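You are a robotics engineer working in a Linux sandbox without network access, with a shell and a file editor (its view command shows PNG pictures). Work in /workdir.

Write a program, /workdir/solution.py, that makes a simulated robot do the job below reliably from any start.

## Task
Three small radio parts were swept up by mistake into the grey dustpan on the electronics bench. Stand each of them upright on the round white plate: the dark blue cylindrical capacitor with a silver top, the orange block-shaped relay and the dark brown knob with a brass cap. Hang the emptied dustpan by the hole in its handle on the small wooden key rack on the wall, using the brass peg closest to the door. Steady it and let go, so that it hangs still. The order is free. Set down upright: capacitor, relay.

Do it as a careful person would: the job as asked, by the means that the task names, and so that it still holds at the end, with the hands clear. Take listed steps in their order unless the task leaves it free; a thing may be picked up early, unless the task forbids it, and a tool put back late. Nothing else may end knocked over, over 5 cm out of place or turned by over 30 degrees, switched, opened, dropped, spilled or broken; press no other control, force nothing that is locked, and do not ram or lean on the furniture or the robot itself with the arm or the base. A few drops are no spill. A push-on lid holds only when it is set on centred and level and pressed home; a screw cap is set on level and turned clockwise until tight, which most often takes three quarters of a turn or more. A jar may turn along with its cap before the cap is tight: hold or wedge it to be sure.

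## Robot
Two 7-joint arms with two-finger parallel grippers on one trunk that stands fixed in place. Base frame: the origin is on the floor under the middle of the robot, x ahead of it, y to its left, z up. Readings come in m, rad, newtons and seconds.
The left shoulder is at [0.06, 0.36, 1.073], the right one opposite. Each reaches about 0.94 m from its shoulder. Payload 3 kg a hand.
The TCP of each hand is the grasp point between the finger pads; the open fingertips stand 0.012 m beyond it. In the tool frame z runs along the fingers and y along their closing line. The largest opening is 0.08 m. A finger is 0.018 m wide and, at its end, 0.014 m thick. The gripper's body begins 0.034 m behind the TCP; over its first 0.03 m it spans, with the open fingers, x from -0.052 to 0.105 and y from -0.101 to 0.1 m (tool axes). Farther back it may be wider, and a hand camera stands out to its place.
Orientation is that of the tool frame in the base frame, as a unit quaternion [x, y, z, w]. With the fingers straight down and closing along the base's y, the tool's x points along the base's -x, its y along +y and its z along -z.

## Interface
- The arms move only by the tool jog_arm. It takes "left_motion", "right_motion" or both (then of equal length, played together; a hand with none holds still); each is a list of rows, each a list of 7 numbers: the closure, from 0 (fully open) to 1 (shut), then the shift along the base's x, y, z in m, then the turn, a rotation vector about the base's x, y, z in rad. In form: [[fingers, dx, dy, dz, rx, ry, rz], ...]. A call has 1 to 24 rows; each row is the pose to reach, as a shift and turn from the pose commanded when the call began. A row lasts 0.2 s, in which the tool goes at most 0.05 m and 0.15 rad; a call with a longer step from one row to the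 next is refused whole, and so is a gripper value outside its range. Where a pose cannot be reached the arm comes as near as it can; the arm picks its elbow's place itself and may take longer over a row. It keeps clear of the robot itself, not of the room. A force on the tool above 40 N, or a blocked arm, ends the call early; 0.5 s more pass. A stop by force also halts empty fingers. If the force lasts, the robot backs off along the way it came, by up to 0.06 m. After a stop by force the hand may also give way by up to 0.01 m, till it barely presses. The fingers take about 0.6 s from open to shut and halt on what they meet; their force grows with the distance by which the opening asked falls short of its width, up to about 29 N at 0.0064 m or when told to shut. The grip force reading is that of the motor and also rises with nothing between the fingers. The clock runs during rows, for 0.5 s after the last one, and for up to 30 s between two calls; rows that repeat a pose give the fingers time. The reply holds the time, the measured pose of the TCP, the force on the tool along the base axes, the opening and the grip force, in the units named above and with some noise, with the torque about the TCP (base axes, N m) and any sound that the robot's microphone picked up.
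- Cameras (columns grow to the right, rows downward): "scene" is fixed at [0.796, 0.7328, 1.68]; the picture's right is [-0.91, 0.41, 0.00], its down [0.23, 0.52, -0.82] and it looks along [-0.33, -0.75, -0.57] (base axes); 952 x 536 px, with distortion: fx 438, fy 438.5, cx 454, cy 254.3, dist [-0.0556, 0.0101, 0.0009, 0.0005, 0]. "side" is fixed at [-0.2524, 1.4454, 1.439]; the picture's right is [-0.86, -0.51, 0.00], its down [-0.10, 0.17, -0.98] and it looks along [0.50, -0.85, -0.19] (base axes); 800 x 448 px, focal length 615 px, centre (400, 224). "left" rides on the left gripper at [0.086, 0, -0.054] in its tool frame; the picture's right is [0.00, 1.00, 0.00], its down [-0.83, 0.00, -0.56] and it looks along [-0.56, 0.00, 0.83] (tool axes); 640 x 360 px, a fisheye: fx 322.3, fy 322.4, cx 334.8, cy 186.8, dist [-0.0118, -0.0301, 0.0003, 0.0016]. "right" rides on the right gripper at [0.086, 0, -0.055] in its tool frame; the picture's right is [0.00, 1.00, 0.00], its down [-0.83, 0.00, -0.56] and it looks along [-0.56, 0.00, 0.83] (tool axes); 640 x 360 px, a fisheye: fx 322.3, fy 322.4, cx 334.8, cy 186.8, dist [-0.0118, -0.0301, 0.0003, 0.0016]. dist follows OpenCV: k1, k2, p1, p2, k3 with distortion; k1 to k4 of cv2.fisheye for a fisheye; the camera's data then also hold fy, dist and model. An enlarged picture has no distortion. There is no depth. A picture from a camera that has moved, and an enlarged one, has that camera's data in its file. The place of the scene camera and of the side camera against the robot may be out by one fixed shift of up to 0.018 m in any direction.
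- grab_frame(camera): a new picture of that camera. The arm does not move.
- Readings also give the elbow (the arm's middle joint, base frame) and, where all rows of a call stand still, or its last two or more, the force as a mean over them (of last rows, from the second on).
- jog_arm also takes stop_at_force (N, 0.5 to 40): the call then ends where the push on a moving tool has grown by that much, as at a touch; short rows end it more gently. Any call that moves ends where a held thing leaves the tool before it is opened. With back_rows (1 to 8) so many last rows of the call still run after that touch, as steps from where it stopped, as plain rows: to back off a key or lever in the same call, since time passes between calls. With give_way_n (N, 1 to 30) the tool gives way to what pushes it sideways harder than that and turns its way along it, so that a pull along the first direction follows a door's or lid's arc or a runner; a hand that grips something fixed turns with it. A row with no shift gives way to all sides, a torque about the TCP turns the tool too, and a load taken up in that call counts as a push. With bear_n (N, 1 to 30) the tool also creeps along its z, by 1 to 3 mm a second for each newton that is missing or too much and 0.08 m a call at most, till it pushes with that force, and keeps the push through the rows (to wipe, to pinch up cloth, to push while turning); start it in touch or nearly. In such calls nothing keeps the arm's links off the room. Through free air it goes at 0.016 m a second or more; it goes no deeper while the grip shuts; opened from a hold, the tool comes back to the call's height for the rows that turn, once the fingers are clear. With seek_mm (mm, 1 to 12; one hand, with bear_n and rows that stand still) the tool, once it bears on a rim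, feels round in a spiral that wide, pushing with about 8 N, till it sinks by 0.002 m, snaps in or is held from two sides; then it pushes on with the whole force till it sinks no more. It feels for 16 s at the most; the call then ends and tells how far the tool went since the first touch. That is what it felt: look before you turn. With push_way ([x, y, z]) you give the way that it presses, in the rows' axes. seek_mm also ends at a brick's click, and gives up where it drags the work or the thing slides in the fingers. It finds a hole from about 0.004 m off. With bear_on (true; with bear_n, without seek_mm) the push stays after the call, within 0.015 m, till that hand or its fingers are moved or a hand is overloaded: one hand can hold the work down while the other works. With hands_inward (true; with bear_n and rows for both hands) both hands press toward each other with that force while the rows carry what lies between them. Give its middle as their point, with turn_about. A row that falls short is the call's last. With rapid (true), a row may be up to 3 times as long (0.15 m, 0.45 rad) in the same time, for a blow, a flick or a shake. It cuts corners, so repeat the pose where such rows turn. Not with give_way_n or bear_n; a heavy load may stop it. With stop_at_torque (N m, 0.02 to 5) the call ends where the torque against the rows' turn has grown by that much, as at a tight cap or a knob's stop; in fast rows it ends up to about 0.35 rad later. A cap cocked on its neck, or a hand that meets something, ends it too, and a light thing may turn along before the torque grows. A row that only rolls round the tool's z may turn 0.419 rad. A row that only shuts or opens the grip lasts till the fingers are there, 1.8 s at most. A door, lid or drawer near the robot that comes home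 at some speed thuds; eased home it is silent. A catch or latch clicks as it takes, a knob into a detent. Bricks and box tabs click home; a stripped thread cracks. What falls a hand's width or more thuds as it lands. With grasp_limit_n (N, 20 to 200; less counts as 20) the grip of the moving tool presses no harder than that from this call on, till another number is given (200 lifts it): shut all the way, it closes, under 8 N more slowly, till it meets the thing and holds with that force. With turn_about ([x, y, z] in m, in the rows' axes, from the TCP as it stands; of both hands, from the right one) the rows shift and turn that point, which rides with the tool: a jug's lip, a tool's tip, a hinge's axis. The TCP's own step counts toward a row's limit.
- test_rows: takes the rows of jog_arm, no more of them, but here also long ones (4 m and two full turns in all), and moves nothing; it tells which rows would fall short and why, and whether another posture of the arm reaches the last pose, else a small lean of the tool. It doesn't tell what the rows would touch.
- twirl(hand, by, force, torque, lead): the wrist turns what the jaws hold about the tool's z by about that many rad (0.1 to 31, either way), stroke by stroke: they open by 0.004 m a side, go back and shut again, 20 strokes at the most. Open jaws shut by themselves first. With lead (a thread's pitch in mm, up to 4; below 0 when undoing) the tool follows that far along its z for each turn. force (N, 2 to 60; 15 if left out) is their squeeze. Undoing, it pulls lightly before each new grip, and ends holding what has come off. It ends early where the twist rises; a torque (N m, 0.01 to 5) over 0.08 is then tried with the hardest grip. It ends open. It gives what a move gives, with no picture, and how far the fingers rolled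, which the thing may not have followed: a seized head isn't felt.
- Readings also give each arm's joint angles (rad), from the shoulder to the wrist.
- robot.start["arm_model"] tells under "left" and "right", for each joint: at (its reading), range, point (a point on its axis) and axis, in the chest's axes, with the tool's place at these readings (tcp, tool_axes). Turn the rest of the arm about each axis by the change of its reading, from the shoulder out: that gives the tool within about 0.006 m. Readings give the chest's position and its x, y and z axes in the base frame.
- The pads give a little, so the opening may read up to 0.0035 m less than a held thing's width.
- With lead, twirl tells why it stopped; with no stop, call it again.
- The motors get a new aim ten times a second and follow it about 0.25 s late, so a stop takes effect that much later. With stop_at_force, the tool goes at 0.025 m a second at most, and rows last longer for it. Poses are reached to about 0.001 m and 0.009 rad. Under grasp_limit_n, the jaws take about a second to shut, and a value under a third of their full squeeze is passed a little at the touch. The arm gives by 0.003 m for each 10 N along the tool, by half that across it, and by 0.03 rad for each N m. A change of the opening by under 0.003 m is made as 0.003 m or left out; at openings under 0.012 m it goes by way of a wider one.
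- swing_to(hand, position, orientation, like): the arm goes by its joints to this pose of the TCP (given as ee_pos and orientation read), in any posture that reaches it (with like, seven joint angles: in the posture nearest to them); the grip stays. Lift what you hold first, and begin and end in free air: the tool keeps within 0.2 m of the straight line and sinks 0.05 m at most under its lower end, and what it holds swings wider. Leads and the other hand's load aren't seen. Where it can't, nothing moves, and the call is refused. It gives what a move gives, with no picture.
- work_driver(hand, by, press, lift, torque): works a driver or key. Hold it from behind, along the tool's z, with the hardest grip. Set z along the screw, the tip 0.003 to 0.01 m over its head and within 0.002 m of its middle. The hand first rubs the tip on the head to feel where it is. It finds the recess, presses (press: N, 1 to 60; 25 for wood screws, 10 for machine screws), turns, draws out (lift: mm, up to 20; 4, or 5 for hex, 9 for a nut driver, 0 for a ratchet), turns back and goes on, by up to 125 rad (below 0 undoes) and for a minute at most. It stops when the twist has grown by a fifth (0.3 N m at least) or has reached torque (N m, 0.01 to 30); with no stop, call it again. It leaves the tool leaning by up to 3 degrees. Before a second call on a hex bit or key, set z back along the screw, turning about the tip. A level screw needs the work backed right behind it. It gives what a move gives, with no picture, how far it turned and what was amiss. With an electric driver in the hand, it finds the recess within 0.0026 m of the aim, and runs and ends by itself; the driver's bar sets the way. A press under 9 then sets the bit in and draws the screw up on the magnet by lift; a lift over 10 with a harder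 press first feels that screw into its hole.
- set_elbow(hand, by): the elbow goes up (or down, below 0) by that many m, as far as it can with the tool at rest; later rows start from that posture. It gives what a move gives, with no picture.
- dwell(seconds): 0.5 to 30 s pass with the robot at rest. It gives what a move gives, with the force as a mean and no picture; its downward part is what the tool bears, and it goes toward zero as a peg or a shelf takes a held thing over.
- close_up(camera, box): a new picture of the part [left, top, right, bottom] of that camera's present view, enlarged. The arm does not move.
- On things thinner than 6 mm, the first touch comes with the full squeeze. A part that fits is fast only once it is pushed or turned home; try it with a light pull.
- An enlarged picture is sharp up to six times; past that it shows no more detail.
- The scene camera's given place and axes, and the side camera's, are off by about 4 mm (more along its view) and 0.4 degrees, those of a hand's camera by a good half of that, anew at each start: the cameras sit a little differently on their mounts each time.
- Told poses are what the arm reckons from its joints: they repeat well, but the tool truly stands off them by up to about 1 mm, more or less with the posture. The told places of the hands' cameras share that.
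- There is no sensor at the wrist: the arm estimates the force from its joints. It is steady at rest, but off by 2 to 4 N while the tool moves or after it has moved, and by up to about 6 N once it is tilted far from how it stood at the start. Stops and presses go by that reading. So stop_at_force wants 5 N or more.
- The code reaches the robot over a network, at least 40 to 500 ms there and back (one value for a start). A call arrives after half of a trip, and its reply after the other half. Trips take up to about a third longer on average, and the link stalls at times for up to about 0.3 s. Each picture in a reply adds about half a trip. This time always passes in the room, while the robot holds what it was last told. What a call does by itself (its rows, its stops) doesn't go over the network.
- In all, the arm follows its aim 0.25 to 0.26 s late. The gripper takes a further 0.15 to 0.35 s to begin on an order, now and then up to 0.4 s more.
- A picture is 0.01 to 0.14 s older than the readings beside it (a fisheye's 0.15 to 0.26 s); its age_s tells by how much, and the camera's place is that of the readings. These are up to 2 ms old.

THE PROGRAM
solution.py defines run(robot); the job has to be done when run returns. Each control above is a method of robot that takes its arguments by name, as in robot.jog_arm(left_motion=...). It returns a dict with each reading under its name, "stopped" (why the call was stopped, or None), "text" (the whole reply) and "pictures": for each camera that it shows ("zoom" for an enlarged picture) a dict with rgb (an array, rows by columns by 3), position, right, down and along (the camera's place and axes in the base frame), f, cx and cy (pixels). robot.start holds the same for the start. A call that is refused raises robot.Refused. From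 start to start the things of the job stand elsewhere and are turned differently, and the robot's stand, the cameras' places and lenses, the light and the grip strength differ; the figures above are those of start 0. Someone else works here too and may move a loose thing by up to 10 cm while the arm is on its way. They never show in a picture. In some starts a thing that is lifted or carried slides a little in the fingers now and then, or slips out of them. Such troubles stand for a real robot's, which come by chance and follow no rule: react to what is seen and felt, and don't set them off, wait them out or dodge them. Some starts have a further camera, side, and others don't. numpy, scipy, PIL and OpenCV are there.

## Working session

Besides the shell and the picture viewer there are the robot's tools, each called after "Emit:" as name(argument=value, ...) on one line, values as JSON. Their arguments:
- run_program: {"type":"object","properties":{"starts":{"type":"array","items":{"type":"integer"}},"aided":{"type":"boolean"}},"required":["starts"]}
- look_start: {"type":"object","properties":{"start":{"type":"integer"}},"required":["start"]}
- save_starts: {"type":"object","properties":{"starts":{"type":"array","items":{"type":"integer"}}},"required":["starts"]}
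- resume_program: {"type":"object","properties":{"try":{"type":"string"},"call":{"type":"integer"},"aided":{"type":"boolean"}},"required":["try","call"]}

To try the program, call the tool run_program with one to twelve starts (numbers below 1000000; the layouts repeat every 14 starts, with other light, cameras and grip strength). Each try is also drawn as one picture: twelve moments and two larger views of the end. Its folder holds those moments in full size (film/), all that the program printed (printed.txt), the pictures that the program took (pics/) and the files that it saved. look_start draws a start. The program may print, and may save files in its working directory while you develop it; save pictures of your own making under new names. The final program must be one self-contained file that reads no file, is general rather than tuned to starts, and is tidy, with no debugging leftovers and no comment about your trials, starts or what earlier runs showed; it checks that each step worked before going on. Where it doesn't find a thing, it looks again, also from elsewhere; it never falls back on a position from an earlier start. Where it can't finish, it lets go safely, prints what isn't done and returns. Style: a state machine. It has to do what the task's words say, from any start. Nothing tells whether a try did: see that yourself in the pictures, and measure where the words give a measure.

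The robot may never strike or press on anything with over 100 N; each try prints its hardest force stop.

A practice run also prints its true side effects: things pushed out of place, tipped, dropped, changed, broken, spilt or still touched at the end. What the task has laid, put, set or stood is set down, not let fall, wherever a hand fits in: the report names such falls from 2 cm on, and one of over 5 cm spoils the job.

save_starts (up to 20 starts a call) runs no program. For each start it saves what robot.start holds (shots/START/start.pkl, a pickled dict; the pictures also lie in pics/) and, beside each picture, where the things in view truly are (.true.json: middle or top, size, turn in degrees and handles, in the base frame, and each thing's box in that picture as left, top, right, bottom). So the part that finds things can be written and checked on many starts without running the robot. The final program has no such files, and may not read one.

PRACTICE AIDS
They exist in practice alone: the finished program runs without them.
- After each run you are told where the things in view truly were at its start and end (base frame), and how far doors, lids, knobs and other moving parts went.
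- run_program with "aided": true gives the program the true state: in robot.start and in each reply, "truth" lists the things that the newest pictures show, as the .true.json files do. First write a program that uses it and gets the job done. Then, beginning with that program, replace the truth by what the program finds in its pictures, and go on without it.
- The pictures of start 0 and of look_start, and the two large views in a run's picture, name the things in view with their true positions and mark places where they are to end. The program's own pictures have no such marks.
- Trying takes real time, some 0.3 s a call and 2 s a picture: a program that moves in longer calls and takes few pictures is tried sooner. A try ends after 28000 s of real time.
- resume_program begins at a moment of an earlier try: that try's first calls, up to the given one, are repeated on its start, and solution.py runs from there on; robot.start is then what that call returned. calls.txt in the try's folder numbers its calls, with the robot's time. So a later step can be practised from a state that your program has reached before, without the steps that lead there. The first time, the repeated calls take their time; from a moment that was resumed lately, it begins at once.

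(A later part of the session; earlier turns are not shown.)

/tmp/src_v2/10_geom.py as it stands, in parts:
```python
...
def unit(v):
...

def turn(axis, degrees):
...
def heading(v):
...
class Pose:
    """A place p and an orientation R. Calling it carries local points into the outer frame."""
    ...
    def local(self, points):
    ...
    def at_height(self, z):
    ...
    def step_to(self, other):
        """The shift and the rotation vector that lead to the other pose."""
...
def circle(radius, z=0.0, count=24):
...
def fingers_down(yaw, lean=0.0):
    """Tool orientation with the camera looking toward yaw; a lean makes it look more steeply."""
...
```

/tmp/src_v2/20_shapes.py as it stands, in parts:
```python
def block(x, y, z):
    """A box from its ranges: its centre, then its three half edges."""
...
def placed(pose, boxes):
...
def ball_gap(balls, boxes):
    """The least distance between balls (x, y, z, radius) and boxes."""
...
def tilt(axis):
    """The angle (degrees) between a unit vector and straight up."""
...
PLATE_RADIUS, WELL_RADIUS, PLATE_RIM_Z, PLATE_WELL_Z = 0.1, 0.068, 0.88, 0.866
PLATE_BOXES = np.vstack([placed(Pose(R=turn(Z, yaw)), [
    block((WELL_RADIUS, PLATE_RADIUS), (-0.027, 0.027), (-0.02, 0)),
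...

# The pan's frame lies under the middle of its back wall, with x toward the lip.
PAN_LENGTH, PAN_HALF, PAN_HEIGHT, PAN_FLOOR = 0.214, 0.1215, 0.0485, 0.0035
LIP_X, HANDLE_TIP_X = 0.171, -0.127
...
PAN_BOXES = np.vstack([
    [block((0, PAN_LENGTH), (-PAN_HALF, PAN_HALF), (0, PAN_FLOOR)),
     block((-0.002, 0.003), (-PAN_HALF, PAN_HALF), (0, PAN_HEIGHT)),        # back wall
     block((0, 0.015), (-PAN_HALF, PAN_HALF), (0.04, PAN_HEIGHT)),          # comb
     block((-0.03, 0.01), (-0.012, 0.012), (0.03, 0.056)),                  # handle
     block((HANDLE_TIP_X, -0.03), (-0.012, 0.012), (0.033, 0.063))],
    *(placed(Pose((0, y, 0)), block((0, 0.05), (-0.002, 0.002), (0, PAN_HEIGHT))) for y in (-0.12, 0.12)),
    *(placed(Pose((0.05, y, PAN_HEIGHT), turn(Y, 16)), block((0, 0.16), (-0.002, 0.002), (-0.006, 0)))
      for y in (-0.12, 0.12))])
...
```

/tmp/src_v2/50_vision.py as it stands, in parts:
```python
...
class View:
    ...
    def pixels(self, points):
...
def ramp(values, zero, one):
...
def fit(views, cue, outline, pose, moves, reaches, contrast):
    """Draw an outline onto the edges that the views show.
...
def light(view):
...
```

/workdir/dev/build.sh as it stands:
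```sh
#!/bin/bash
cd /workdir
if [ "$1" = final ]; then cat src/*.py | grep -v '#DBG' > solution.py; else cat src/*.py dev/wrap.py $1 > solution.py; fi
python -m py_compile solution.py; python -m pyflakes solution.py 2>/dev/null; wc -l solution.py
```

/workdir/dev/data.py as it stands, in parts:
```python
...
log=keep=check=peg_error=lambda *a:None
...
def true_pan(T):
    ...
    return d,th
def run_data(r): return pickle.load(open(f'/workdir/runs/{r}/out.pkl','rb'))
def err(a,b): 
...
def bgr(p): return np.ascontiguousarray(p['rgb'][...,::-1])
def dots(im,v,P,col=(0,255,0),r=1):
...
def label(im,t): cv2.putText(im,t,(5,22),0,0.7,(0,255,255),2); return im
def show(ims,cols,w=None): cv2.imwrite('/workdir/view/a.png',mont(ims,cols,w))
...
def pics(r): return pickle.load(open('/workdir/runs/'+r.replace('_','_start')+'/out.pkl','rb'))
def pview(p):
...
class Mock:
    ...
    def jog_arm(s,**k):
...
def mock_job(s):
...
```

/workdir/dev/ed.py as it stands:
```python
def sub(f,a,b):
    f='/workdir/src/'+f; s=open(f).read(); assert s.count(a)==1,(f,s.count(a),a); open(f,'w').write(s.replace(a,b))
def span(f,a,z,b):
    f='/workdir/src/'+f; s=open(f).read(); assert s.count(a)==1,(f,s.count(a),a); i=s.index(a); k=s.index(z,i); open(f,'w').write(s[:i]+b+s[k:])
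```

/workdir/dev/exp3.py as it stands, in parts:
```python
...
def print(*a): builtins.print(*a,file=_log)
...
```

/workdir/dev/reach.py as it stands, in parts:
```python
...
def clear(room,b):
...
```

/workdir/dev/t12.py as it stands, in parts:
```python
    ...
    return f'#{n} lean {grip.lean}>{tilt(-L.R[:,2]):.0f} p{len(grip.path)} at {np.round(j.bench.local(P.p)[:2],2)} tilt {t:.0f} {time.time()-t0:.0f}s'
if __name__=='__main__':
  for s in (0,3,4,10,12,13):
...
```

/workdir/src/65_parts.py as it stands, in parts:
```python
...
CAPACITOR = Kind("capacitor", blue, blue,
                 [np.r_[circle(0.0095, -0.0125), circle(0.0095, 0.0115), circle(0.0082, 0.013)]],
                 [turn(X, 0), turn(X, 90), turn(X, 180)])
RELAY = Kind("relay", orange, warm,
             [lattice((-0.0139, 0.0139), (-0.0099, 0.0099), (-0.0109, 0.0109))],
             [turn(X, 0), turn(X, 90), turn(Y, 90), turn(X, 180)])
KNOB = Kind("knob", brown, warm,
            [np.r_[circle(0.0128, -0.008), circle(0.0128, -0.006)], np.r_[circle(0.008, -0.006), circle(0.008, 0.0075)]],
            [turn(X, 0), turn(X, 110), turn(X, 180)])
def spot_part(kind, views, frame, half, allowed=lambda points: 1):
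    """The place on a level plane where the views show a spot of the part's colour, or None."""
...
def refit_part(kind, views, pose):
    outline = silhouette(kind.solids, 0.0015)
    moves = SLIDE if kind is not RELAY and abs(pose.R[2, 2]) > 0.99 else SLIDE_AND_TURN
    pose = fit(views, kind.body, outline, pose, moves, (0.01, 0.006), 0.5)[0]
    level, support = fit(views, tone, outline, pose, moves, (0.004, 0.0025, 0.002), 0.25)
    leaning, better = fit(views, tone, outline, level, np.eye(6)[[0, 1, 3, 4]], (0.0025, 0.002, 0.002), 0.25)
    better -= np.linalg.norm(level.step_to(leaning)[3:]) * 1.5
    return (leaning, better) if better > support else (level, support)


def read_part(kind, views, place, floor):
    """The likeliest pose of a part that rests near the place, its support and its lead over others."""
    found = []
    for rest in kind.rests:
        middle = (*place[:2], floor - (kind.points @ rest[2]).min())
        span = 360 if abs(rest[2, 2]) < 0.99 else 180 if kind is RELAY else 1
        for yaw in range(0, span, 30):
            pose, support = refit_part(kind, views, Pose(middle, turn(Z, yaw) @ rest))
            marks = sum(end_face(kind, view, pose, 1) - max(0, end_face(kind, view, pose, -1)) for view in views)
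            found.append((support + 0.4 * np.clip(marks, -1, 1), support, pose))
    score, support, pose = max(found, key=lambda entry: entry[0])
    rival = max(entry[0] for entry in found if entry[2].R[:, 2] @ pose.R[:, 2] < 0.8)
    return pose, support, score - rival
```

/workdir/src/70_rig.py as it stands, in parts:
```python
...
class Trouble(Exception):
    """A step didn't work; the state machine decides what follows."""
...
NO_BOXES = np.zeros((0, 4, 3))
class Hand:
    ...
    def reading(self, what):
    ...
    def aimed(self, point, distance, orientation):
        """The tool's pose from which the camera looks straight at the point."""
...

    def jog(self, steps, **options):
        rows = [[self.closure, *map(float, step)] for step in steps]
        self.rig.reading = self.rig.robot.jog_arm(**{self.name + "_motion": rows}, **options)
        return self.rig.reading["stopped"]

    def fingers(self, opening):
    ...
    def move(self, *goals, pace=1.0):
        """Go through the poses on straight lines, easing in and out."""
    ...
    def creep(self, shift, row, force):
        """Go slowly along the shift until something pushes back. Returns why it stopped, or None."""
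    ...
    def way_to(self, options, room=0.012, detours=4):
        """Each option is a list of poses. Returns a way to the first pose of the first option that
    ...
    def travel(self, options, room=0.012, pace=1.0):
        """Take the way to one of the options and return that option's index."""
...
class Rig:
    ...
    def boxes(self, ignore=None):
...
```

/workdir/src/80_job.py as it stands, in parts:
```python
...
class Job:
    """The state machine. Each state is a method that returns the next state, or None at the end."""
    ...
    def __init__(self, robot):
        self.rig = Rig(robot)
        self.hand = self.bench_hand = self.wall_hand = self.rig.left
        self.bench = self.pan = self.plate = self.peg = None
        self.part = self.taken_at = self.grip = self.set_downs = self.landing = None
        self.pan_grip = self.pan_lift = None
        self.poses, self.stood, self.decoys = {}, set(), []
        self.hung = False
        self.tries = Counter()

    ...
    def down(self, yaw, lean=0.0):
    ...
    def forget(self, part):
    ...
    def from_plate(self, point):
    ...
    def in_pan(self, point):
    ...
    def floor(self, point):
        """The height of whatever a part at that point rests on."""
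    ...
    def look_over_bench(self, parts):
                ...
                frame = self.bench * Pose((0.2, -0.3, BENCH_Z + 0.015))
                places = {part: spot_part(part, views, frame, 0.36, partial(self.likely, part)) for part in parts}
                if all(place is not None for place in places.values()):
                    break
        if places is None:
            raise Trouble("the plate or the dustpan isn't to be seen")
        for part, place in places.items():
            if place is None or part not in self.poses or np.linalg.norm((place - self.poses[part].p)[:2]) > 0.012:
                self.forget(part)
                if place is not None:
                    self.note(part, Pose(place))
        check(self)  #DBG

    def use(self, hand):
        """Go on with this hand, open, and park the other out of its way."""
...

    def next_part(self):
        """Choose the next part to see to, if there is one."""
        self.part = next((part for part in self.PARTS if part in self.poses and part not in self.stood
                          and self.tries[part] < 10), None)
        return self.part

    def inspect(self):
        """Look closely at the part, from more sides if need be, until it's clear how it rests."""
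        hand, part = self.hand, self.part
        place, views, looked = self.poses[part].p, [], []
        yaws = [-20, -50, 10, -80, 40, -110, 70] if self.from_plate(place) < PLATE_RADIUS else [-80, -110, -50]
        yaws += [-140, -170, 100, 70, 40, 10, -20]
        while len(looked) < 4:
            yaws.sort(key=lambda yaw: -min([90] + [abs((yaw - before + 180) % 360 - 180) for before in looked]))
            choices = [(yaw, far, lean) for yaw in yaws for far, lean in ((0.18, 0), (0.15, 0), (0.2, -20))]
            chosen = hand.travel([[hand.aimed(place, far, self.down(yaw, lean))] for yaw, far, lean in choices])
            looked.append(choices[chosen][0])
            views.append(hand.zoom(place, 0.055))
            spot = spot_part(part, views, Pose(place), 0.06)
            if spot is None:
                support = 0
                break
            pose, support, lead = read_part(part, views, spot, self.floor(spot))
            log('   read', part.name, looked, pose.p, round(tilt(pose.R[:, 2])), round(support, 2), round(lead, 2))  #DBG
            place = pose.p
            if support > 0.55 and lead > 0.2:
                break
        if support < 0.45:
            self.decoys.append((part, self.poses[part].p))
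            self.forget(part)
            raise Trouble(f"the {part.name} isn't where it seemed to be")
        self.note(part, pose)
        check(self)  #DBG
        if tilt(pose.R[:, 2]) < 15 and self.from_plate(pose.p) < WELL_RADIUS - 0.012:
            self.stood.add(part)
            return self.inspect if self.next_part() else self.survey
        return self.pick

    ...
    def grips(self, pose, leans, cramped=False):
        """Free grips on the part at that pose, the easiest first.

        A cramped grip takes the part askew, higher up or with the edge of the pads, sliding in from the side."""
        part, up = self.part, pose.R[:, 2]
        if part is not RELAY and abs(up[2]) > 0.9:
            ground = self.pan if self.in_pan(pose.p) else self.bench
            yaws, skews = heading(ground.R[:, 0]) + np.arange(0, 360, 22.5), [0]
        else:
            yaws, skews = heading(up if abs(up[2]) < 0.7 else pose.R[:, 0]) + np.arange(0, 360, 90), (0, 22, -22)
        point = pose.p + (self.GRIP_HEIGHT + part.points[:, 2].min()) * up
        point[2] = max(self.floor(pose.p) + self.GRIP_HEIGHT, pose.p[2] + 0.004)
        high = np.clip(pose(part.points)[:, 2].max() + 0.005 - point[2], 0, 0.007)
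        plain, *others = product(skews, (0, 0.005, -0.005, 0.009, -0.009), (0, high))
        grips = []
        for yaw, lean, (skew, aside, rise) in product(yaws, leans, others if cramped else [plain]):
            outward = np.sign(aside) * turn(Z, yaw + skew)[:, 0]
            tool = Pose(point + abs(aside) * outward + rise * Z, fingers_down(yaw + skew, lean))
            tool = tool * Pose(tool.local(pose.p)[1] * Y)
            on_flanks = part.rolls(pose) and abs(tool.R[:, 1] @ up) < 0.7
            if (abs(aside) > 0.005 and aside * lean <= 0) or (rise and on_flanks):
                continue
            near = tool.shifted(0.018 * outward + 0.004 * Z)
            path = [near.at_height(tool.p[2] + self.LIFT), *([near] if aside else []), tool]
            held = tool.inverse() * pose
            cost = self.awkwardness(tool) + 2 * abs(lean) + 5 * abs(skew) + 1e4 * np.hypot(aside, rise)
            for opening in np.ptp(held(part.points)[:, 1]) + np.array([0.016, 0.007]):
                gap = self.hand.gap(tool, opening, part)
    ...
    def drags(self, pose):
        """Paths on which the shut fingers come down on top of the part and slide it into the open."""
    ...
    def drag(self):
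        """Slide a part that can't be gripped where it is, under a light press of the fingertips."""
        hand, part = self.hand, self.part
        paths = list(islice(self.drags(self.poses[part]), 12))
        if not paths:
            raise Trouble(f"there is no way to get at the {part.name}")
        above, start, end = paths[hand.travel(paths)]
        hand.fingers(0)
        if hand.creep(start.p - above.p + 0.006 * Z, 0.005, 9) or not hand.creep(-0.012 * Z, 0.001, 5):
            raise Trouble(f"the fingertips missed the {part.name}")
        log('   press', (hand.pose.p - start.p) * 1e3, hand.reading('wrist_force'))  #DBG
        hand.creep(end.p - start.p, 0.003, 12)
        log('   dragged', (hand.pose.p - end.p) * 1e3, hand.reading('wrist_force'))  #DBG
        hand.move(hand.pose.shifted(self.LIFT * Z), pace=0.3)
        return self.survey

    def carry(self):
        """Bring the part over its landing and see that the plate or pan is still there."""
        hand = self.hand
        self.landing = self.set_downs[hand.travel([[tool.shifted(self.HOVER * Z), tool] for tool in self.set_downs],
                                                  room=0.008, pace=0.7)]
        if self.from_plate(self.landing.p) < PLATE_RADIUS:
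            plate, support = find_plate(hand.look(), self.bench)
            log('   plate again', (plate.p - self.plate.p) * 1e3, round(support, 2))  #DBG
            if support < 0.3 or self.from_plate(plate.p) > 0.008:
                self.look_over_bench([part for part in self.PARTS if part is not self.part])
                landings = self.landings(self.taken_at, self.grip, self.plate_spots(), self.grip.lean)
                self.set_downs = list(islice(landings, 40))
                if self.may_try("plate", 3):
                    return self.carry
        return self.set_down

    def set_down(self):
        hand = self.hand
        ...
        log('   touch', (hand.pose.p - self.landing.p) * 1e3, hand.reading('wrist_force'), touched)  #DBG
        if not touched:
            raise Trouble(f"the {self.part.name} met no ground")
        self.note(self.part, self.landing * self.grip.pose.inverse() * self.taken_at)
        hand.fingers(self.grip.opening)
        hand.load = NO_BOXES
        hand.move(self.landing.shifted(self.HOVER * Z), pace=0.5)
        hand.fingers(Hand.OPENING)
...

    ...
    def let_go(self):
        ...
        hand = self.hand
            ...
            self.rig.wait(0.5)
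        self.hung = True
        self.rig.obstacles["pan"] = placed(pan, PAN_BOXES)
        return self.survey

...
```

```bash
cd /workdir && python dev/story.py 014_3 | cut -c1-420
```

```text
#7:rel(160,-1,14)t10,0.72,0.18 #8:rel(160,-1,14)t5,0.73,0.36 
  GRIP y1 o45 l0 p2 w28 
DROP relay [ 0.02 -0.003 0.075 -14.206 45. ] rel>(14,-13,13)t90 cap>(51,-2,16)t0 #12:rel(15,-11,14)t0,0.75,0.4 press [ 0.537 0.524 -1.6 ] [0.1 0.9 0.4] dragged [ 0.337 0.424 -1.7 ] [ 0. -0.9 -1.6] #15:rel(13,-16,13)t90,0.51,0.15 #16:rel(15,-14,13)t90,0.74,0.44 press [0.247 0.452 0.1 ] [ 0.4 -1.2 0.2] dragged [0.247 0.552 0.2 ] [0.2 0. 0.5] #19:rel(13,-16,13)t90,0.49,0.16 #20:rel(15,-14,13)t91,0.71,0.35 press [ 0.585 
  GRIP y-17 o41 l20 p3 w28 cap>(39,2,16)t0 rel>(140,30,14)t90 touch1 #47:rel(141,31,13)t90,0.87,0.01 #48:rel(140,32,13)t90,0.86,0.14 #49:rel(138,30,17)t90,0.4,0.0 #50:rel(138,30,17)t90,0.45,0.05 !#50  where it seemed to be #53:rel(140,32,14)t180,0.91,0.03 #54:rel(140,32,14)t180,0.74,0.0 #55:rel(140,32,13)t90,0.74,0.05 #56:rel(140,32,13)t90,0.72,0.07 
  GRIP y-228 o44 l-30 p2 w27 rel>(259,0,13)t10 touch-0 #58:rel(260,-1,11)t0,0.86,0.56 
  GRIP y-61 o36 l-20 p2 w20 
DROP relay [ 0.024 -0.107 0.075 -59.476 0. ] rel>(22,-87,14)t0 #62:rel(23,-86,14)t0,0.79,0.25 press [0.534 0.223 0.2 ] [ 0.2 0.1 -0.4] dragged [0.281 0.386 0.3 ] [-0.4 -1.5 -1.2] #65:rel(23,-86,14)t0,0.68,0.15 #66:rel(23,-88,14)t0,0.71,0.19 #67:rel(22,-88,14)t0,0.66,0.39 press [-0.149 -0.692 0.2 ] [ 1.1 -0.1 -1. ] dragged [ 0.098 -0.829 0.4 ] [ 1.8 -0.9 -0.6] #70:rel(23,-86,14)t0,0.75,0.21 press [-0.265 0.031 0.4 ] [
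  GRIP y-23 o41 l0 p2 w16 
DROP knob [ 0.001 -0.092 0.075 -23.708 45. ] kno>(-104,-4,-850)t111 #100:rel(32,-83,14)t0,0.68,0.3 press [-0.166 -0.275 0.3 ] [ 0.1 -0.7 -0.9] dragged [-0.066 0.184 -0.3 ] [-0.2 -2.1 -0.8] #103:rel(32,-83,14)t0,0.7,0.2 press [-0.28 0.924 0.4 ] [ 1. -1.1 -0.7] dragged [-0.18 0.783 0.1 ] [ 0.4 -1.4 -0.3] #106:rel(35,-82,14)t0,0.71,0.18 #107:rel(35,-83,14)t0,0.74,0.23 press [0.051 0.177 0.4 ] [ 0.9 -0.3 -0.3] rel>(36,-8
  GRIP y0 o35 l0 p2 w19 cap>(37,-27,13)t90 !SLIP #169:kno(119,117,10)t110,0.26,0.06 #170:kno(122,122,14)t110,0.16,0.0 #171:kno(112,123,10)t110,0.16,0.01 !#172  where it seemed to be #177:kno(42,118,10)t110,0.19,0.04 #178:kno(47,123,10)t110,0.13,0.03 !#179  where it seemed to be #182:kno(-160,42,10)t110,0.45,0.03 #183:kno(-163,40,10)t110,0.35,0.01 #184:kno(-159,43,10)t110,0.23,0.01 #185:kno(-176,-30,10)t110,0.1,0.0 !#
  GRIP y2 o42 l0 p2 w25 cap>(141,-2,14)t90 touch1 #192:cap(142,-4,13)t90,0.92,0.3 
  GRIP y-210 o35 l-30 p2 w18 cap>(141,-1,18)t10 touch1 cap>(138,-4,17)t0 #194:cap(139,-4,16)t0,0.82,0.64 
  GRIP y-23 o35 l0 p2 w19 
DROP capacitor [ 0.028 -0.1 0.045 -90. 0. ] cap>(18,-99,16)t0 rel>(45,-78,14)t0 dus>(36,-1,32)t0 #200:rel(45,-78,14)t0,0.63,0.17 #201:rel(45,-78,14)t0,0.73,0.41 
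  GRIP y40 o49 l0 p3 w28 rel>(71,-47,14)t90 !SLIP #205:rel(71,-45,17)t90,0.57,0.13 #206:rel(72,-47,13)t90,0.76,0.4 
  GRIP y33 o44 l0 p3 w27 rel>(135,-6,15)t90 touch-0 #208:rel(133,-5,17)t90,0.48,0.03 #209:rel(136,-6,13)t90,0.78,0.07 #210:rel(135,-6,13)t90,0.7,0.49 
  GRIP y-120 o44 l36 p2 w27 rel>(134,-35,18)t24 touch0 rel>(132,-30,15)t0 #212:rel(133,-30,14)t0,0.81,0.56 
  GRIP y-62 o44 l0 p2 w28 rel>(80,-58,14)t90 !SLIP #216:rel(80,-59,13)t90,0.85,0.37 
  GRIP y-36 o50 l0 p3 w32 rel>(259,61,10)t91 touch-0 #218:rel(260,60,10)t90,0.85,0.39 
  GRIP y-105 o44 l-30 p2 w28 !SLIP #224:rel(261,60,10)t90,0.83,0.35 
  GRIP y-124 o44 l-30 p2 w27 rel>(133,1,14)t90 !SLIP #228:rel(134,0,13)t90,0.92,0.0 #229:rel(134,0,13)t90,0.88,0.07 #230:rel(131,4,17)t90,0.5,0.07 #231:rel(133,1,13)t90,0.75,0.51 
  GRIP y8 o44 l0 p3 w27 rel>(321,59,10)t91 touch-1 #233:rel(321,59,10)t90,0.85,0.09 #234:rel(321,59,10)t90,0.81,0.32 
  GRIP y-29 o44 l-30 p2 w27 rel>(137,54,17)t10 touch1 #236:rel(138,54,14)t0,0.8,0.4 
  GRIP y2 o44 l0 p2 w28 !SLIP #240:kno(141,61,14)t110,0.5,0.07 #241:kno(141,54,11)t0,0.33,0.01 #242:kno(136,49,14)t110,0.37,0.04 #243:kno(141,47,14)t110,0.31,0.01 !#243  where it seemed to be #246:kno(137,62,14)t110,0.45,0.01 #247:kno(138,57,14)t110,0.38,0.07 #248:kno(137,47,14)t110,0.38,0.05 #249:kno(137,47,14)t110,0.29,0.01 !#249  where it seemed to be #254:cap(17,-98,16)t0,0.75,0.56 STOP call 1032 stopped in row 9
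```

```bash
cd /workdir && grep -n -B9 -A6 "STOP call 1032" runs/014_start3/log.txt | cut -c1-160; echo; grep -n -m2 -A7 "STATE drag capacitor" runs/014_start0/log.txt | cut -c1-140; grep -c "STOP" runs/014_start3/log.txt; grep "STOP" runs/014_start3/log.txt | grep -v "as muc\|left the tool"
```

```text
1799-STATE inspect capacitor 2773.0 192 call 1026
1800-   way left 0 30 4 1 0.012 [ 0.389  0.112 -0.132  2.206  0.02   0.825 -0.366]
1801-   pic 254
1802-   spot capacitor [0.601 0.212 0.875] 0.3
1803-   read capacitor [-80] [0.604 0.211 0.876] 0 0.75 0.56
1804-   check capacitor [ 0.  0. -0.] 0 relay [-2. -1.  0.] 0
1805-STATE pick capacitor 2777.6 192 call 1028
1806-STATE drag capacitor 2777.6 193 call 1028
1807-   way left 0 12 4 1 0.012 [ 0.467  0.172 -0.209  2.15   0.049  0.824  0.969]
1808:   STOP call 1032 stopped in row 9 (left hand): the force on the tool passed its limit a
1809-   press [-0.393  0.331  0.4  ] [ 1.1  1.3 -0.5]
1810-   dragged [-0.493  0.231  0.3  ] [ 0.6  1.2 -0.6]
1811-STATE survey capacitor 2798.7 193 call 1034
1812-   way right 0 3 4 1 0.025 [ 0.314 -0.69  -0.03   1.756 -0.022  2.075  0.281]
1813-   way left 0 6 10 1 0.012 [ 0.37   0.063 -0.206  1.723  0.295  1.566  0.917]
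1814-   pic 255

499:STATE drag capacitor 576.3 66 call 235
500-   way left 0 12 4 1 0.012 [ 0.409  0.123 -0.075  2.213  0.013  0.806  1.105]
501-   STOP call 239 stopped in row 10 (left hand): the force on the tool changed by as muc
502-   press [ 1.282  0.249 -0.3  ] [ 1.2 -0.9  1.5]
503-   dragged [0.482 0.149 0.   ] [ 1.2 -0.2 -0.4]
504-STATE survey capacitor 598.2 67 call 241
505-   way right 0 3 4 1 0.025 [ 0.405 -0.692 -0.069  1.755 -0.05   2.077  0.327]
506-   way left 0 6 10 1 0.012 [ 0.337 -0.02  -0.085  1.838  0.297  1.51   0.99 ]
--
535:STATE drag capacitor 626.0 71 call 253
536-   way left 0 12 4 1 0.012 [ 0.565  0.124 -0.234  2.215  0.04   0.806  1.086]
537-   STOP call 257 stopped in row 10 (left hand): the force on the tool changed by as muc
538-   press [ 1.009  0.527 -0.2  ] [ 0.8 -0.1  0.3]
539-   dragged [-0.091  0.327 -0.2  ] [ 1.5 -0.2  0. ]
540-STATE survey capacitor 648.6 72 call 259
541-   way right 0 3 4 1 0.025 [ 0.404 -0.692 -0.069  1.755 -0.05   2.077  0.327]
542-   way left 0 6 10 1 0.012 [ 0.482 -0.021 -0.229  1.838  0.295  1.509  0.992]
53
   STOP call 1032 stopped in row 9 (left hand): the force on the tool passed its limit a
```

```bash
cd /workdir && cat > solution.py <<'E'
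import numpy as np
def run(robot):
    def T(r): 
        return [(t['name'][:3],t['centre'],t['tilt']) for t in r.get('truth',[]) if t['name'] in('capacitor','dustpan')]
    def rep(tag,r): print(tag,r['left_ee_pos'],r['left_wrist_force'],(r['stopped'] or '')[:70],T(robot.grab_frame(camera='left')))
    rep('start',robot.dwell(seconds=0.5))
    for n in (4,8,14):
        r=robot.jog_arm(left_motion=[[1,0,0,0,0,0,0]]*6+[[1,0,0.002*i,0,0,0,0] for i in range(1,5)]+[[1,0,0.008,0,0,0,0]]*2,bear_n=n); rep(n,r)
E
```

```text
(no output)
```

Emit:
resume_program(try="014_start0", call=239, aided=true)

```text
start 0: the program ran to its end; ended at 605 s after 8 calls; force stops 1, the hardest at 40 N; side effects: relay tipped; relay was dropped, not set down; radioknob was dropped, not set down; capacitor was let fall 4 cm into its place; relay was let fall 6 cm into its place; spare knob was let fall 5 cm into its place; picture: runs/015_start0/film.png
truly, at the start (base frame, m): capacitor middle [0.516, 0.262, 0.876], turned 135.0 degrees; side plate middle [0.668, 0.025, 0.87], turned 37.0 degrees; relay middle [0.6, 0.345, 0.876], turned 135.0 degrees; spare knob middle [0.544, 0.318, 0.872], turned 135.0 degrees; dustpan middle [0.518, 0.263, 0.892], turned 45.0 degrees; right key peg top [0.675, -0.264, 1.333], turned -135.0 degrees
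truly, at the end (base frame, m): capacitor middle [0.577, 0.185, 0.876], turned 112.0 degrees; side plate middle [0.668, 0.025, 0.87], turned 37.0 degrees; relay middle [0.639, 0.174, 0.87], turned 172.0 degrees; spare knob middle [0.665, 0.08, 0.874], turned 118.0 degrees; dustpan middle [0.518, 0.263, 0.892], turned 45.0 degrees; right key peg top [0.675, -0.264, 1.333], turned -135.0 degrees; supply switch middle [0.763, 0.276, 0.893], turned to -0.0 degrees (shut 0.0, open 50.0); supply voltage dial middle [0.815, 0.323, 0.915], turned to 0.0 degrees (shut 0.0, open 120.0); bench power supply middle [0.85, 0.203, 0.974], turned -135.0 degrees; test fan rotor middle [0.826, 0.234, 1.041], turned to -0.0 degrees (shut 0.0, open 360.0); bench power supply cord middle [0.976, 0.057, 0.894]; oscilloscope gain dial middle [0.907, 0.472, 0.975], turned to 0.0 degrees (shut 0.0, open 120.0)
truly, parts that move: test fan rotor turns from 0 (shut) to 360 (open) degrees: -0 at the start, -0 to -0 on the way, -0 at the end; supply switch turns from 0 (shut) to 50 (open) degrees: -0 at the start, -0 to -0 on the way, -0 at the end; supply voltage dial turns from 0 (shut) to 120 (open) degrees: 0 at the start, 0 to 0 on the way, 0 at the end; oscilloscope gain dial turns from 0 (shut) to 120 (open) degrees: 0 at the start, 0 to 0 on the way, 0 at the end; oscilloscope source dial turns from 0 (shut) to 90 (open) degrees: 0 at the start, 0 to 0 on the way, 0 at the end
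start [0.5736, 0.1824, 0.901] [1.3, -1.0, 1.4]  [('cap', [0.575, 0.179, 0.876], 0), ('dus', [0.518, 0.263, 0.892], 0)]
4 [0.5726, 0.1902, 0.9007] [1.7, -0.6, 3.5]  [('cap', [0.574, 0.183, 0.876], 0), ('dus', [0.518, 0.263, 0.892], 0)]
8 [0.5726, 0.1987, 0.9009] [-0.5, -1.1, 8.2]  [('cap', [0.574, 0.187, 0.876], 0), ('dus', [0.518, 0.263, 0.892], 0)]
14 [0.5736, 0.1995, 0.9012] [1.1, -0.8, 0.5] stopped in row 9 (left hand): the force on the tool passed its limit a [('cap', [0.577, 0.185, 0.876], 0), ('dus', [0.518, 0.263, 0.892], 0)]
```

```bash
cd /workdir/dev && cat > t20.py <<'E'
from data import *
ims=[]
for r,ns in (('014_0',(11,12,13,14)),('014_26',(11,12,17)),('014_3',(49,53))):
    P=pics(r)
    for n in ns:
        p=P[n]; v=pview(p); im=bgr(p); c=np.array(p['truth']['relay']['centre']); dots(im,v,[c],r=4)
        f=lambda a,lo,hi:cv2.applyColorMap(np.uint8(255*ramp(a,lo,hi)),cv2.COLORMAP_JET)
        ims+=[label(cv2.resize(im,(200,200)),f'{r[4:]}:{n}'),cv2.resize(f(v.red,0,1),(200,200)),cv2.resize(f(v.red-v.yellow,-0.4,0.4),(200,200))]
show(ims,9)
E
python t20.py
```

```text
(no output)
```

View /workdir/view/a.png

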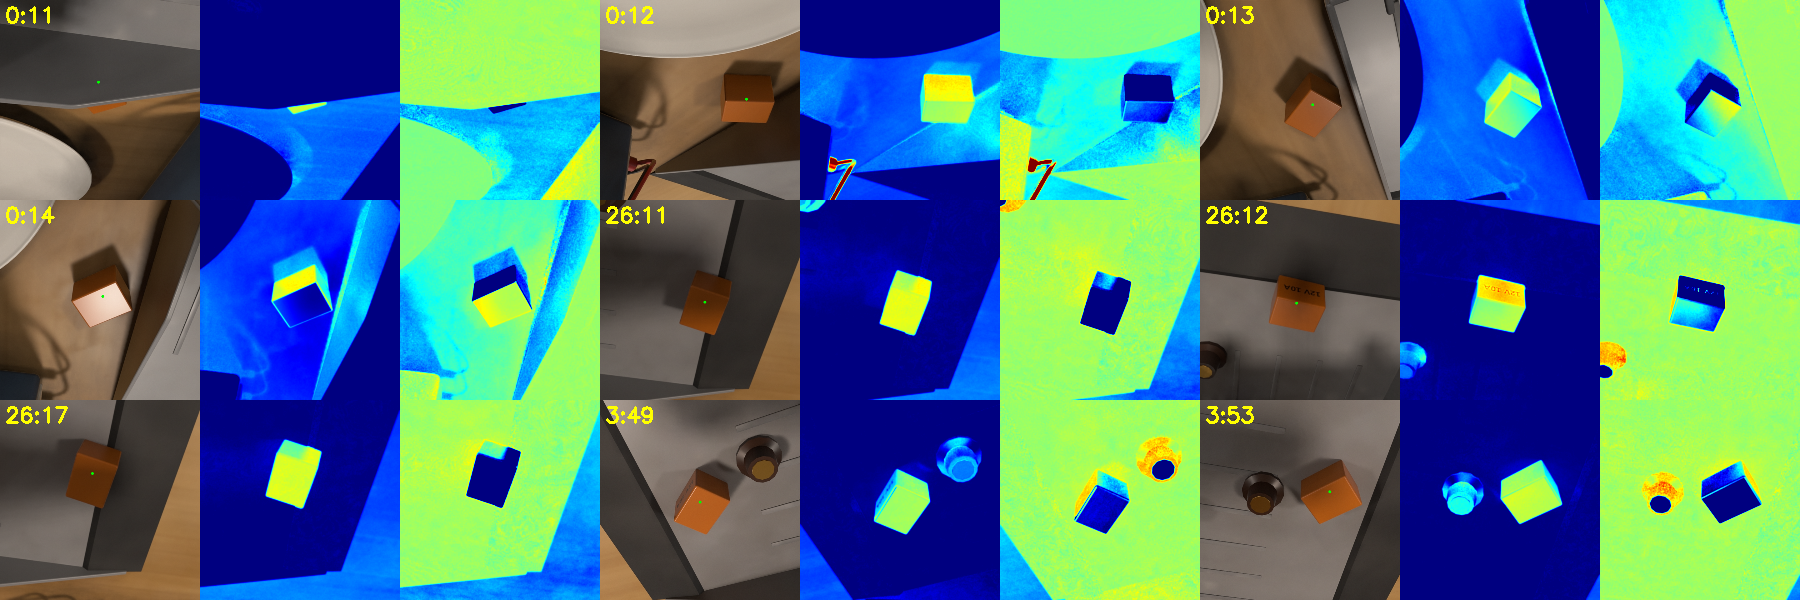

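```bash
cd /workdir/dev && python - <<'E'
from ed import *
sub('20_shapes.py','''    *(placed(Pose((0, y, 0)), block((0, 0.05), (-0.002, 0.002), (0, PAN_HEIGHT))) for y in (-0.12, 0.12)),
''','''    *(placed(Pose((0, y, 0)), block((0, length), (-0.002, 0.002), (0, height)))
      for y in (-0.12, 0.12) for length, height in ((0.05, PAN_HEIGHT), (0.1, 0.033), (0.15, 0.018))),
''')
sub('70_rig.py','''    def jog(self, steps''','''    def sees(self, point, pose, ignore):
        """Whether, with the tool at that pose, no obstacle stands between the camera and the point."""
        sight = np.linspace(point, pose(self.finder.eye.p), 50)[2:]
        return ball_gap(np.c_[sight, np.full(len(sight), 0.004)], self.rig.boxes(ignore)) > 0

    def jog(self, steps''')
span('65_parts.py','''    leaning, better = fit(''','''def read_part''','''    moves, doubt = (np.eye(6), 0.6) if len(views) > 1 else (np.eye(6)[[0, 1, 3, 4]], 1.5)
    leaning, better = fit(views, tone, outline, level, moves, (0.003, 0.0025, 0.002, 0.002), 0.25)
    step = level.step_to(leaning)
    better -= doubt * np.linalg.norm(step[3:5]) + 20 * abs(step[2])
    return (leaning, better) if better > support else (level, support)


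''')
sub('65_parts.py','support + 0.4 * np.clip(marks, -1, 1)','support * (1 + 0.45 * np.clip(marks, -1, 1))')
E
cat > t21.py <<'E'
from data import *
from multiprocessing import Pool
N={'relay':(RELAY,'relay'),'knob':(KNOB,'spare knob'),'capacitor':(CAPACITOR,'capacitor')}
def groups(r):
    G=[];cur=None
    for l in open('/workdir/runs/'+r.replace('_','_start')+'/log.txt'):
        if l.startswith('STATE'): cur=[] if 'inspect' in l else None; G.append((l.split()[2],cur))
        elif l.startswith('   pic') and cur is not None: cur.append(int(l.split()[1]))
    return [g for g in G if g[1]]
def case(r):
    P=pics(r); out=[]; seen=set()
    for name,ns in groups(r):
        k,tn=N[name]; T=P[ns[-1]]['truth']; t=T[tn]; c=np.array(t['centre']); key=(name,tuple((c*100).round()),len(ns))
        if key in seen or c[2]<0.8: continue
        seen.add(key); j=Job.__new__(Job); j.pan=true_pan(T); j.plate=Pose(T['side plate']['centre']); j.hung=False
        if T['dustpan']['centre'][2]>1: continue
        vs=[]; o=[]; place=c+[0.004,-0.003,0]; bad=False
        for n in ns:
            v=pview(P[n])
            if np.abs(v.pixels(c)/v.light.shape[0]-0.5).max()>0.4: continue
            s=np.linspace(c,v.eye.p,50)[2:]
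            if ball_gap(np.c_[s,np.full(48,0.004)],placed(j.pan,PAN_BOXES))<0: o.append('hid'); continue
            vs.append(v); spot=spot_part(k,vs,Pose(place),0.06)
            if spot is None: o.append('nospot'); bad=True; break
            pose,s,lead=read_part(k,vs,spot,j.floor(spot)); place=pose.p; e=np.linalg.norm(pose.p-c)*1e3; tl=tilt(pose.R[:,2])
            o.append(f'#{n} e{e:.0f} t{tl:.0f}@{heading(pose.R[:,2]):.0f} {s:.2f}/{lead:.2f}'); bad=e>3 or abs(tl-t['tilt'])>14 or s<0.55 or lead<0.2
            if s>0.55 and lead>0.2: break
        if bad: out.append(f"{r} {name} t{t['tilt']} y{t['yaw']:.0f} {np.round(j.pan.local(c)*1e3)}: "+' | '.join(o))
    return '\n'.join(out+[f'{r} {len(seen)} cases'])
if __name__=='__main__':
    for o in Pool(2).imap(case,sys.argv[1:]): print(o)
E
export OMP_NUM_THREADS=1; time python t21.py 014_0 014_3 014_26 014_27 013_27 013_24 013_20
```

```text
014_0 relay t90 y172 [  66. -148.   10.]: hid | #12 e1 t90@84 0.86/0.10 | #13 e1 t90@84 0.86/0.12 | #14 e1 t89@82 0.78/0.05
014_0 relay t90 y172 [  66. -156.   10.]: hid | #159 e1 t90@82 0.97/0.17
014_0 10 cases
014_3 relay t90 y87 [141.  33.  14.]: #47 e1 t90@-4 0.87/0.02 | #48 e1 t90@-4 0.86/0.09 | #49 e1 t90@-3 0.78/0.09 | #50 e1 t90@-2 0.74/0.09
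014_3 34 cases
014_26 22 cases
014_27 knob t111 y-87 [ 15. -46.  14.]: hid | #95 e1 t110@-160 0.94/0.17
014_27 19 cases
013_27 8 cases
013_24 6 cases
013_20 knob t0 y135 [101.  20.  12.]: #14 e2 t0@0 0.97/0.20
013_20 8 cases
real	0m25.441s
user	0m42.996s
sys	0m1.148s
```

```bash
cd /workdir/dev && python - <<'E'
from ed import *
J='80_job.py'
span('20_shapes.py','PLATE_BOXES = ','''
# The pan's frame''','''PLATE_SECTOR = np.vstack([
    placed(Pose((0, 0, PLATE_WELL_Z - PLATE_RIM_Z)), block((0, WELL_RADIUS), (-0.02, 0.02), (-0.006, 0))),
    placed(Pose(PLATE_RADIUS * X, turn(Y, -23)), block((-0.035, 0), (-0.027, 0.027), (-0.005, 0)))])
PLATE_BOXES = np.vstack([placed(Pose(R=turn(Z, yaw)), PLATE_SECTOR) for yaw in range(0, 360, 30)])
''')
sub(J,'(0, 22, -22)','(0, 22, -22, 45)')
sub(J,'point[2], 0, 0.007)','point[2], 0, 0.012)')
sub(J,'abs(tool.R[:, 1] @ up) < 0.7','abs(tool.R[:, 1] @ up) < 0.8')
sub(J,'''            chosen = hand.travel([[hand.aimed(place, far, self.down(yaw, lean))] for yaw, far, lean in choices])
            looked.append(choices[chosen][0])
''','''            choices.sort(key=lambda choice: not hand.sees(place, choice[1], part))
            looked.append(choices[hand.travel([[tool] for _, tool in choices])][0])
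''')
sub(J,'''[(yaw, far, lean) for yaw in yaws for far, lean in ((0.18, 0), (0.15, 0), (0.2, -20))]''','''[(yaw, hand.aimed(place, far, self.down(yaw, lean)))
                       for yaw in yaws for far, lean in ((0.18, 0), (0.15, 0), (0.2, -20))]''')
sub(J,'''        if tilt(pose.R[:, 2]) < 15 and self.from_plate(pose.p) < WELL_RADIUS - 0.012:''','''        if tilt(pose.R[:, 2]) < 15 and self.from_plate(pose.p) < WELL_RADIUS - 0.012 and part in self.set_by_hand:''')
sub(J,'''        self.poses, self.stood, self.decoys = {}, set(), []''','''        self.poses, self.decoys = {}, []
        self.set_by_hand, self.stood = set(), set()''')
sub(J,'''        self.forget(part)
        hand.load = placed(grip''','''        self.forget(part)
        self.set_by_hand.discard(part)
        hand.load = placed(grip''')
sub(J,'''        hand.fingers(self.grip.opening)
        hand.load = NO_BOXES
''','''        self.set_by_hand.add(self.part)
        hand.fingers(self.grip.opening)
        hand.load = NO_BOXES
''')
sub(J,'''        if not touched:
            raise Trouble(f"the {self.part.name} met no ground")''','''        if not (touched and hand.holding):
            raise Trouble(f"the {self.part.name} didn't come to the ground in the fingers")''')
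sub(J,'self.tries[part] < 10','self.tries[part] < 15')
sub(J,'''        """Bring the part over its landing and see that the plate or pan is still there."""
        hand = self.hand
''','''        """Bring the part over its landing, by the pan's low side, and see that the plate is still there."""
        hand = self.hand
        if self.in_pan(hand.pose.p) and self.from_plate(self.set_downs[0].p) < PLATE_RADIUS:
            side = np.clip(self.pan.local(self.plate.p)[1], -0.075, 0.075)
            way = hand.way_to([[Pose(self.pan((x, side, 0)), R).at_height(hand.pose.p[2])] for x in (0.115, 0.1, 0.085)
                               for R in (self.set_downs[0].R, hand.pose.R)], room=0.008, detours=0)
            if way:
                hand.move(*way.path, pace=0.6)
''')
sub(J,'''        hand.creep(end.p - start.p, 0.003, 12)
''','''        hand.creep(-0.0018 * Z, 0.0006, 12)
        log('   press', (hand.pose.p - start.p) * 1e3, hand.reading('wrist_force'))  #DBG
        hand.creep(0.024 * unit(end.p - start.p), 0.002, 12)
''')
E
cat > t22.py <<'E'
from data import *
from multiprocessing import Pool
j,T=mock_job(int(sys.argv[1])); j.use(j.bench_hand)
for p in j.PARTS: j.forget(p)
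def case(i):
    rg=np.random.default_rng(i); k=i%3; part=j.part=j.PARTS[k]; rest=(i//3)%2
    while 1:
        x,y=rg.uniform(-0.02,0.13),rg.uniform(-0.2,-0.02); R=j.pan.R@turn(Z,rg.uniform(0,360))@part.rests[rest]; p=j.pan((x,y,0)); p[2]=j.floor(p)-(part.points@R[2]).min(); P=Pose(p,R)
        L=j.pan.local(P(part.points))
        if (L[:,0].min()>0.003 and L[:,1].min()>-0.118) or (L[:,1].max()<-0.122 and j.from_plate(p)>0.108): break
    ok=2 if j.grips(P,(0,20,-20)) else 1 if j.grips(P,(0,20,-20),True) else 0 if next(j.drags(P),None) else -1
    return k,rest,x,y,ok
if __name__=='__main__':
    ims=[np.full((400,340,3),255,np.uint8) for _ in range(6)]; px=lambda x,y:(int(x*2000+60),int(-y*2000-20))
    for im in ims: cv2.polylines(im,[np.array([px(0,0),px(0,-.12),px(.2,-.12)])],False,(0,0,0),2)
    for k,rest,x,y,ok in Pool(2).imap(case,range(420)): cv2.circle(ims[k+3*rest],px(x,y),6,{2:(0,180,0),1:(200,150,0),0:(0,170,255),-1:(0,0,255)}[ok],-1)
    show(ims,3)
E
export OMP_NUM_THREADS=1; time python t22.py 0
```

```text
real	1m25.792s
user	2m48.993s
sys	0m0.144s
```

View /workdir/view/a.png

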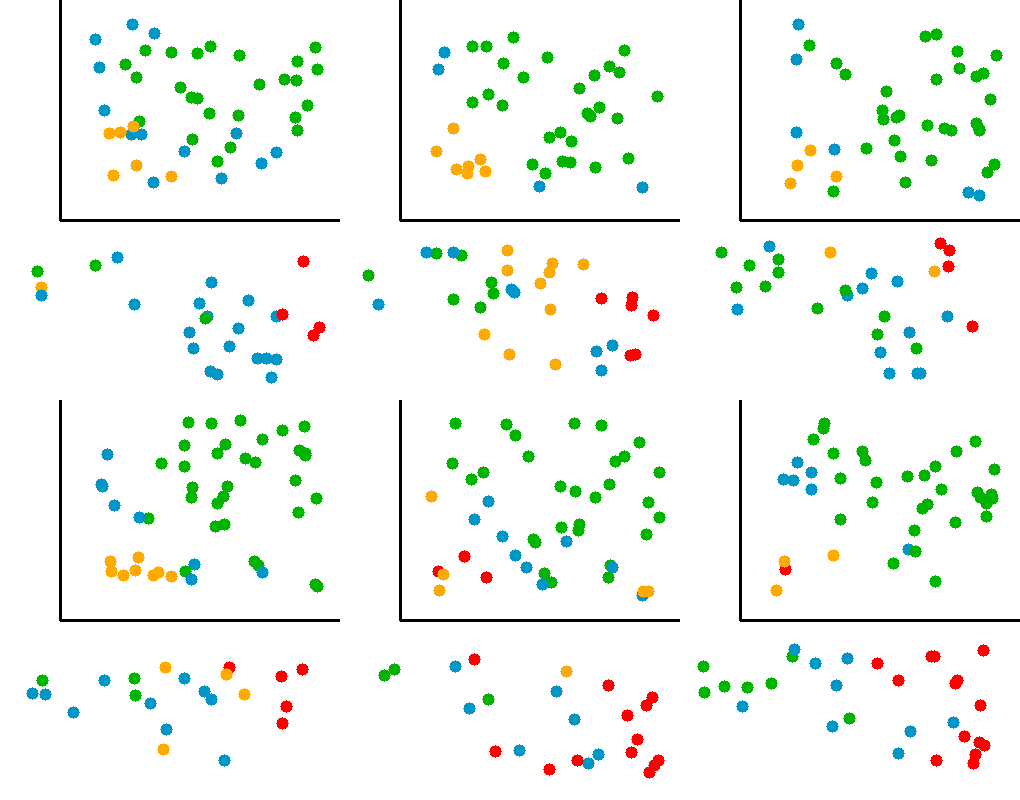

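```bash
cd /workdir/dev && python - <<'E'
from ed import *
J='80_job.py'
sub(J,'for x in (0.115, 0.1, 0.085)','for x in (0.095, 0.08)')
sub(J,'''Bring the part over its landing, by the pan's low side, and see that the plate is still there.''','''Bring the part over its landing, wide of the pan's back corner, and see that the plate is still there.''')
span(J,'''    def next_part(self):''','''    def inspect''','''    def next_part(self):
        """Choose the next part to see to, if there is one. One that can't be got at waits for the others."""
        waiting = [part for part in self.PARTS if part in self.poses and part not in self.stood
                   and self.tries[part] < 15 and self.stuck[part] < 2]
        self.part = min(waiting, key=self.stuck.__getitem__, default=None)
        return self.part

''')
sub(J,'key=self.stuck.__getitem__','key=lambda part: self.stuck[part]')
sub(J,'''        self.tries = Counter()''','''        self.tries, self.stuck = Counter(), Counter()''')
sub(J,'''        paths = list(islice(self.drags(self.poses[part]), 12))
        if not paths:
            raise Trouble(f"there is no way to get at the {part.name}")
        above, start, end = paths[hand.travel(paths)]
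''','''        paths = list(islice(self.drags(self.poses[part]), 20))
        way = hand.way_to(paths)
        if not way:
            self.stuck[part] += 1
            raise Trouble(f"there is no way to get at the {part.name}")
        above, start, end = paths[way.option]
        hand.move(*way.path)
''')
sub(J,'''        self.hung = True
''','''        self.hung = True
        self.stuck.clear()
''')
E
cd .. ; cat > dev/drops.py <<'E'

_carry=Job.carry
def _drop(job):
    if not hasattr(job,'todo'):
        rg=np.random.default_rng(int(abs(job.rig.robot.start['left_ee_pos'][0])*1e4)+_SEED)
        def pt():
            u=rg.uniform(); e=job.pan.local(job.plate.p); return (np.interp(u,(0,.3,1),(.08,.095,e[0])),np.interp(u,(0,.3,1),(0,-.075,e[1])),0.083,rg.uniform(-40,10),rg.choice([0,50]))
        job.todo={p:list(_FIXED.get(p.name,[]))+[pt() for _ in range(_COUNT)] for p in job.PARTS}
    h=job.hand
    if job.from_plate(job.set_downs[0].p)<PLATE_RADIUS and job.todo[job.part]:
        x,y,z,yaw,lean=job.todo[job.part].pop(0); log('DROP',job.part.name,np.round([x,y,z,yaw,lean],3))
        job.tries.clear()
        w=h.way_to([[Pose(job.pan((x,y,max(z,0.08))),job.pan.R@fingers_down(yaw+d,l))] for l in (lean,0) for d in (0,30,-30,60,-60,90)],room=0.004)
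        if w:
            h.move(*w.path,pace=0.6)
            if z<0.07: h.creep((z-0.08)*Z,0.004,6)
            h.fingers(0.04); h.load=NO_BOXES; return job.back_off
    return _carry(job)
_drop.__name__='carry'; Job.carry=_drop
_fp=Job.find_peg
def find_peg(job): return None if len(job.stood)==3 else _fp(job)
Job.find_peg=find_peg
E
(echo "_SEED=1; _COUNT=2; _FIXED={'capacitor':[(0.028,-0.1,0.045,-90,0)]}"; cat dev/drops.py) > /tmp/x.py; dev/build.sh /tmp/x.py
```

```text
1638 solution.py
```

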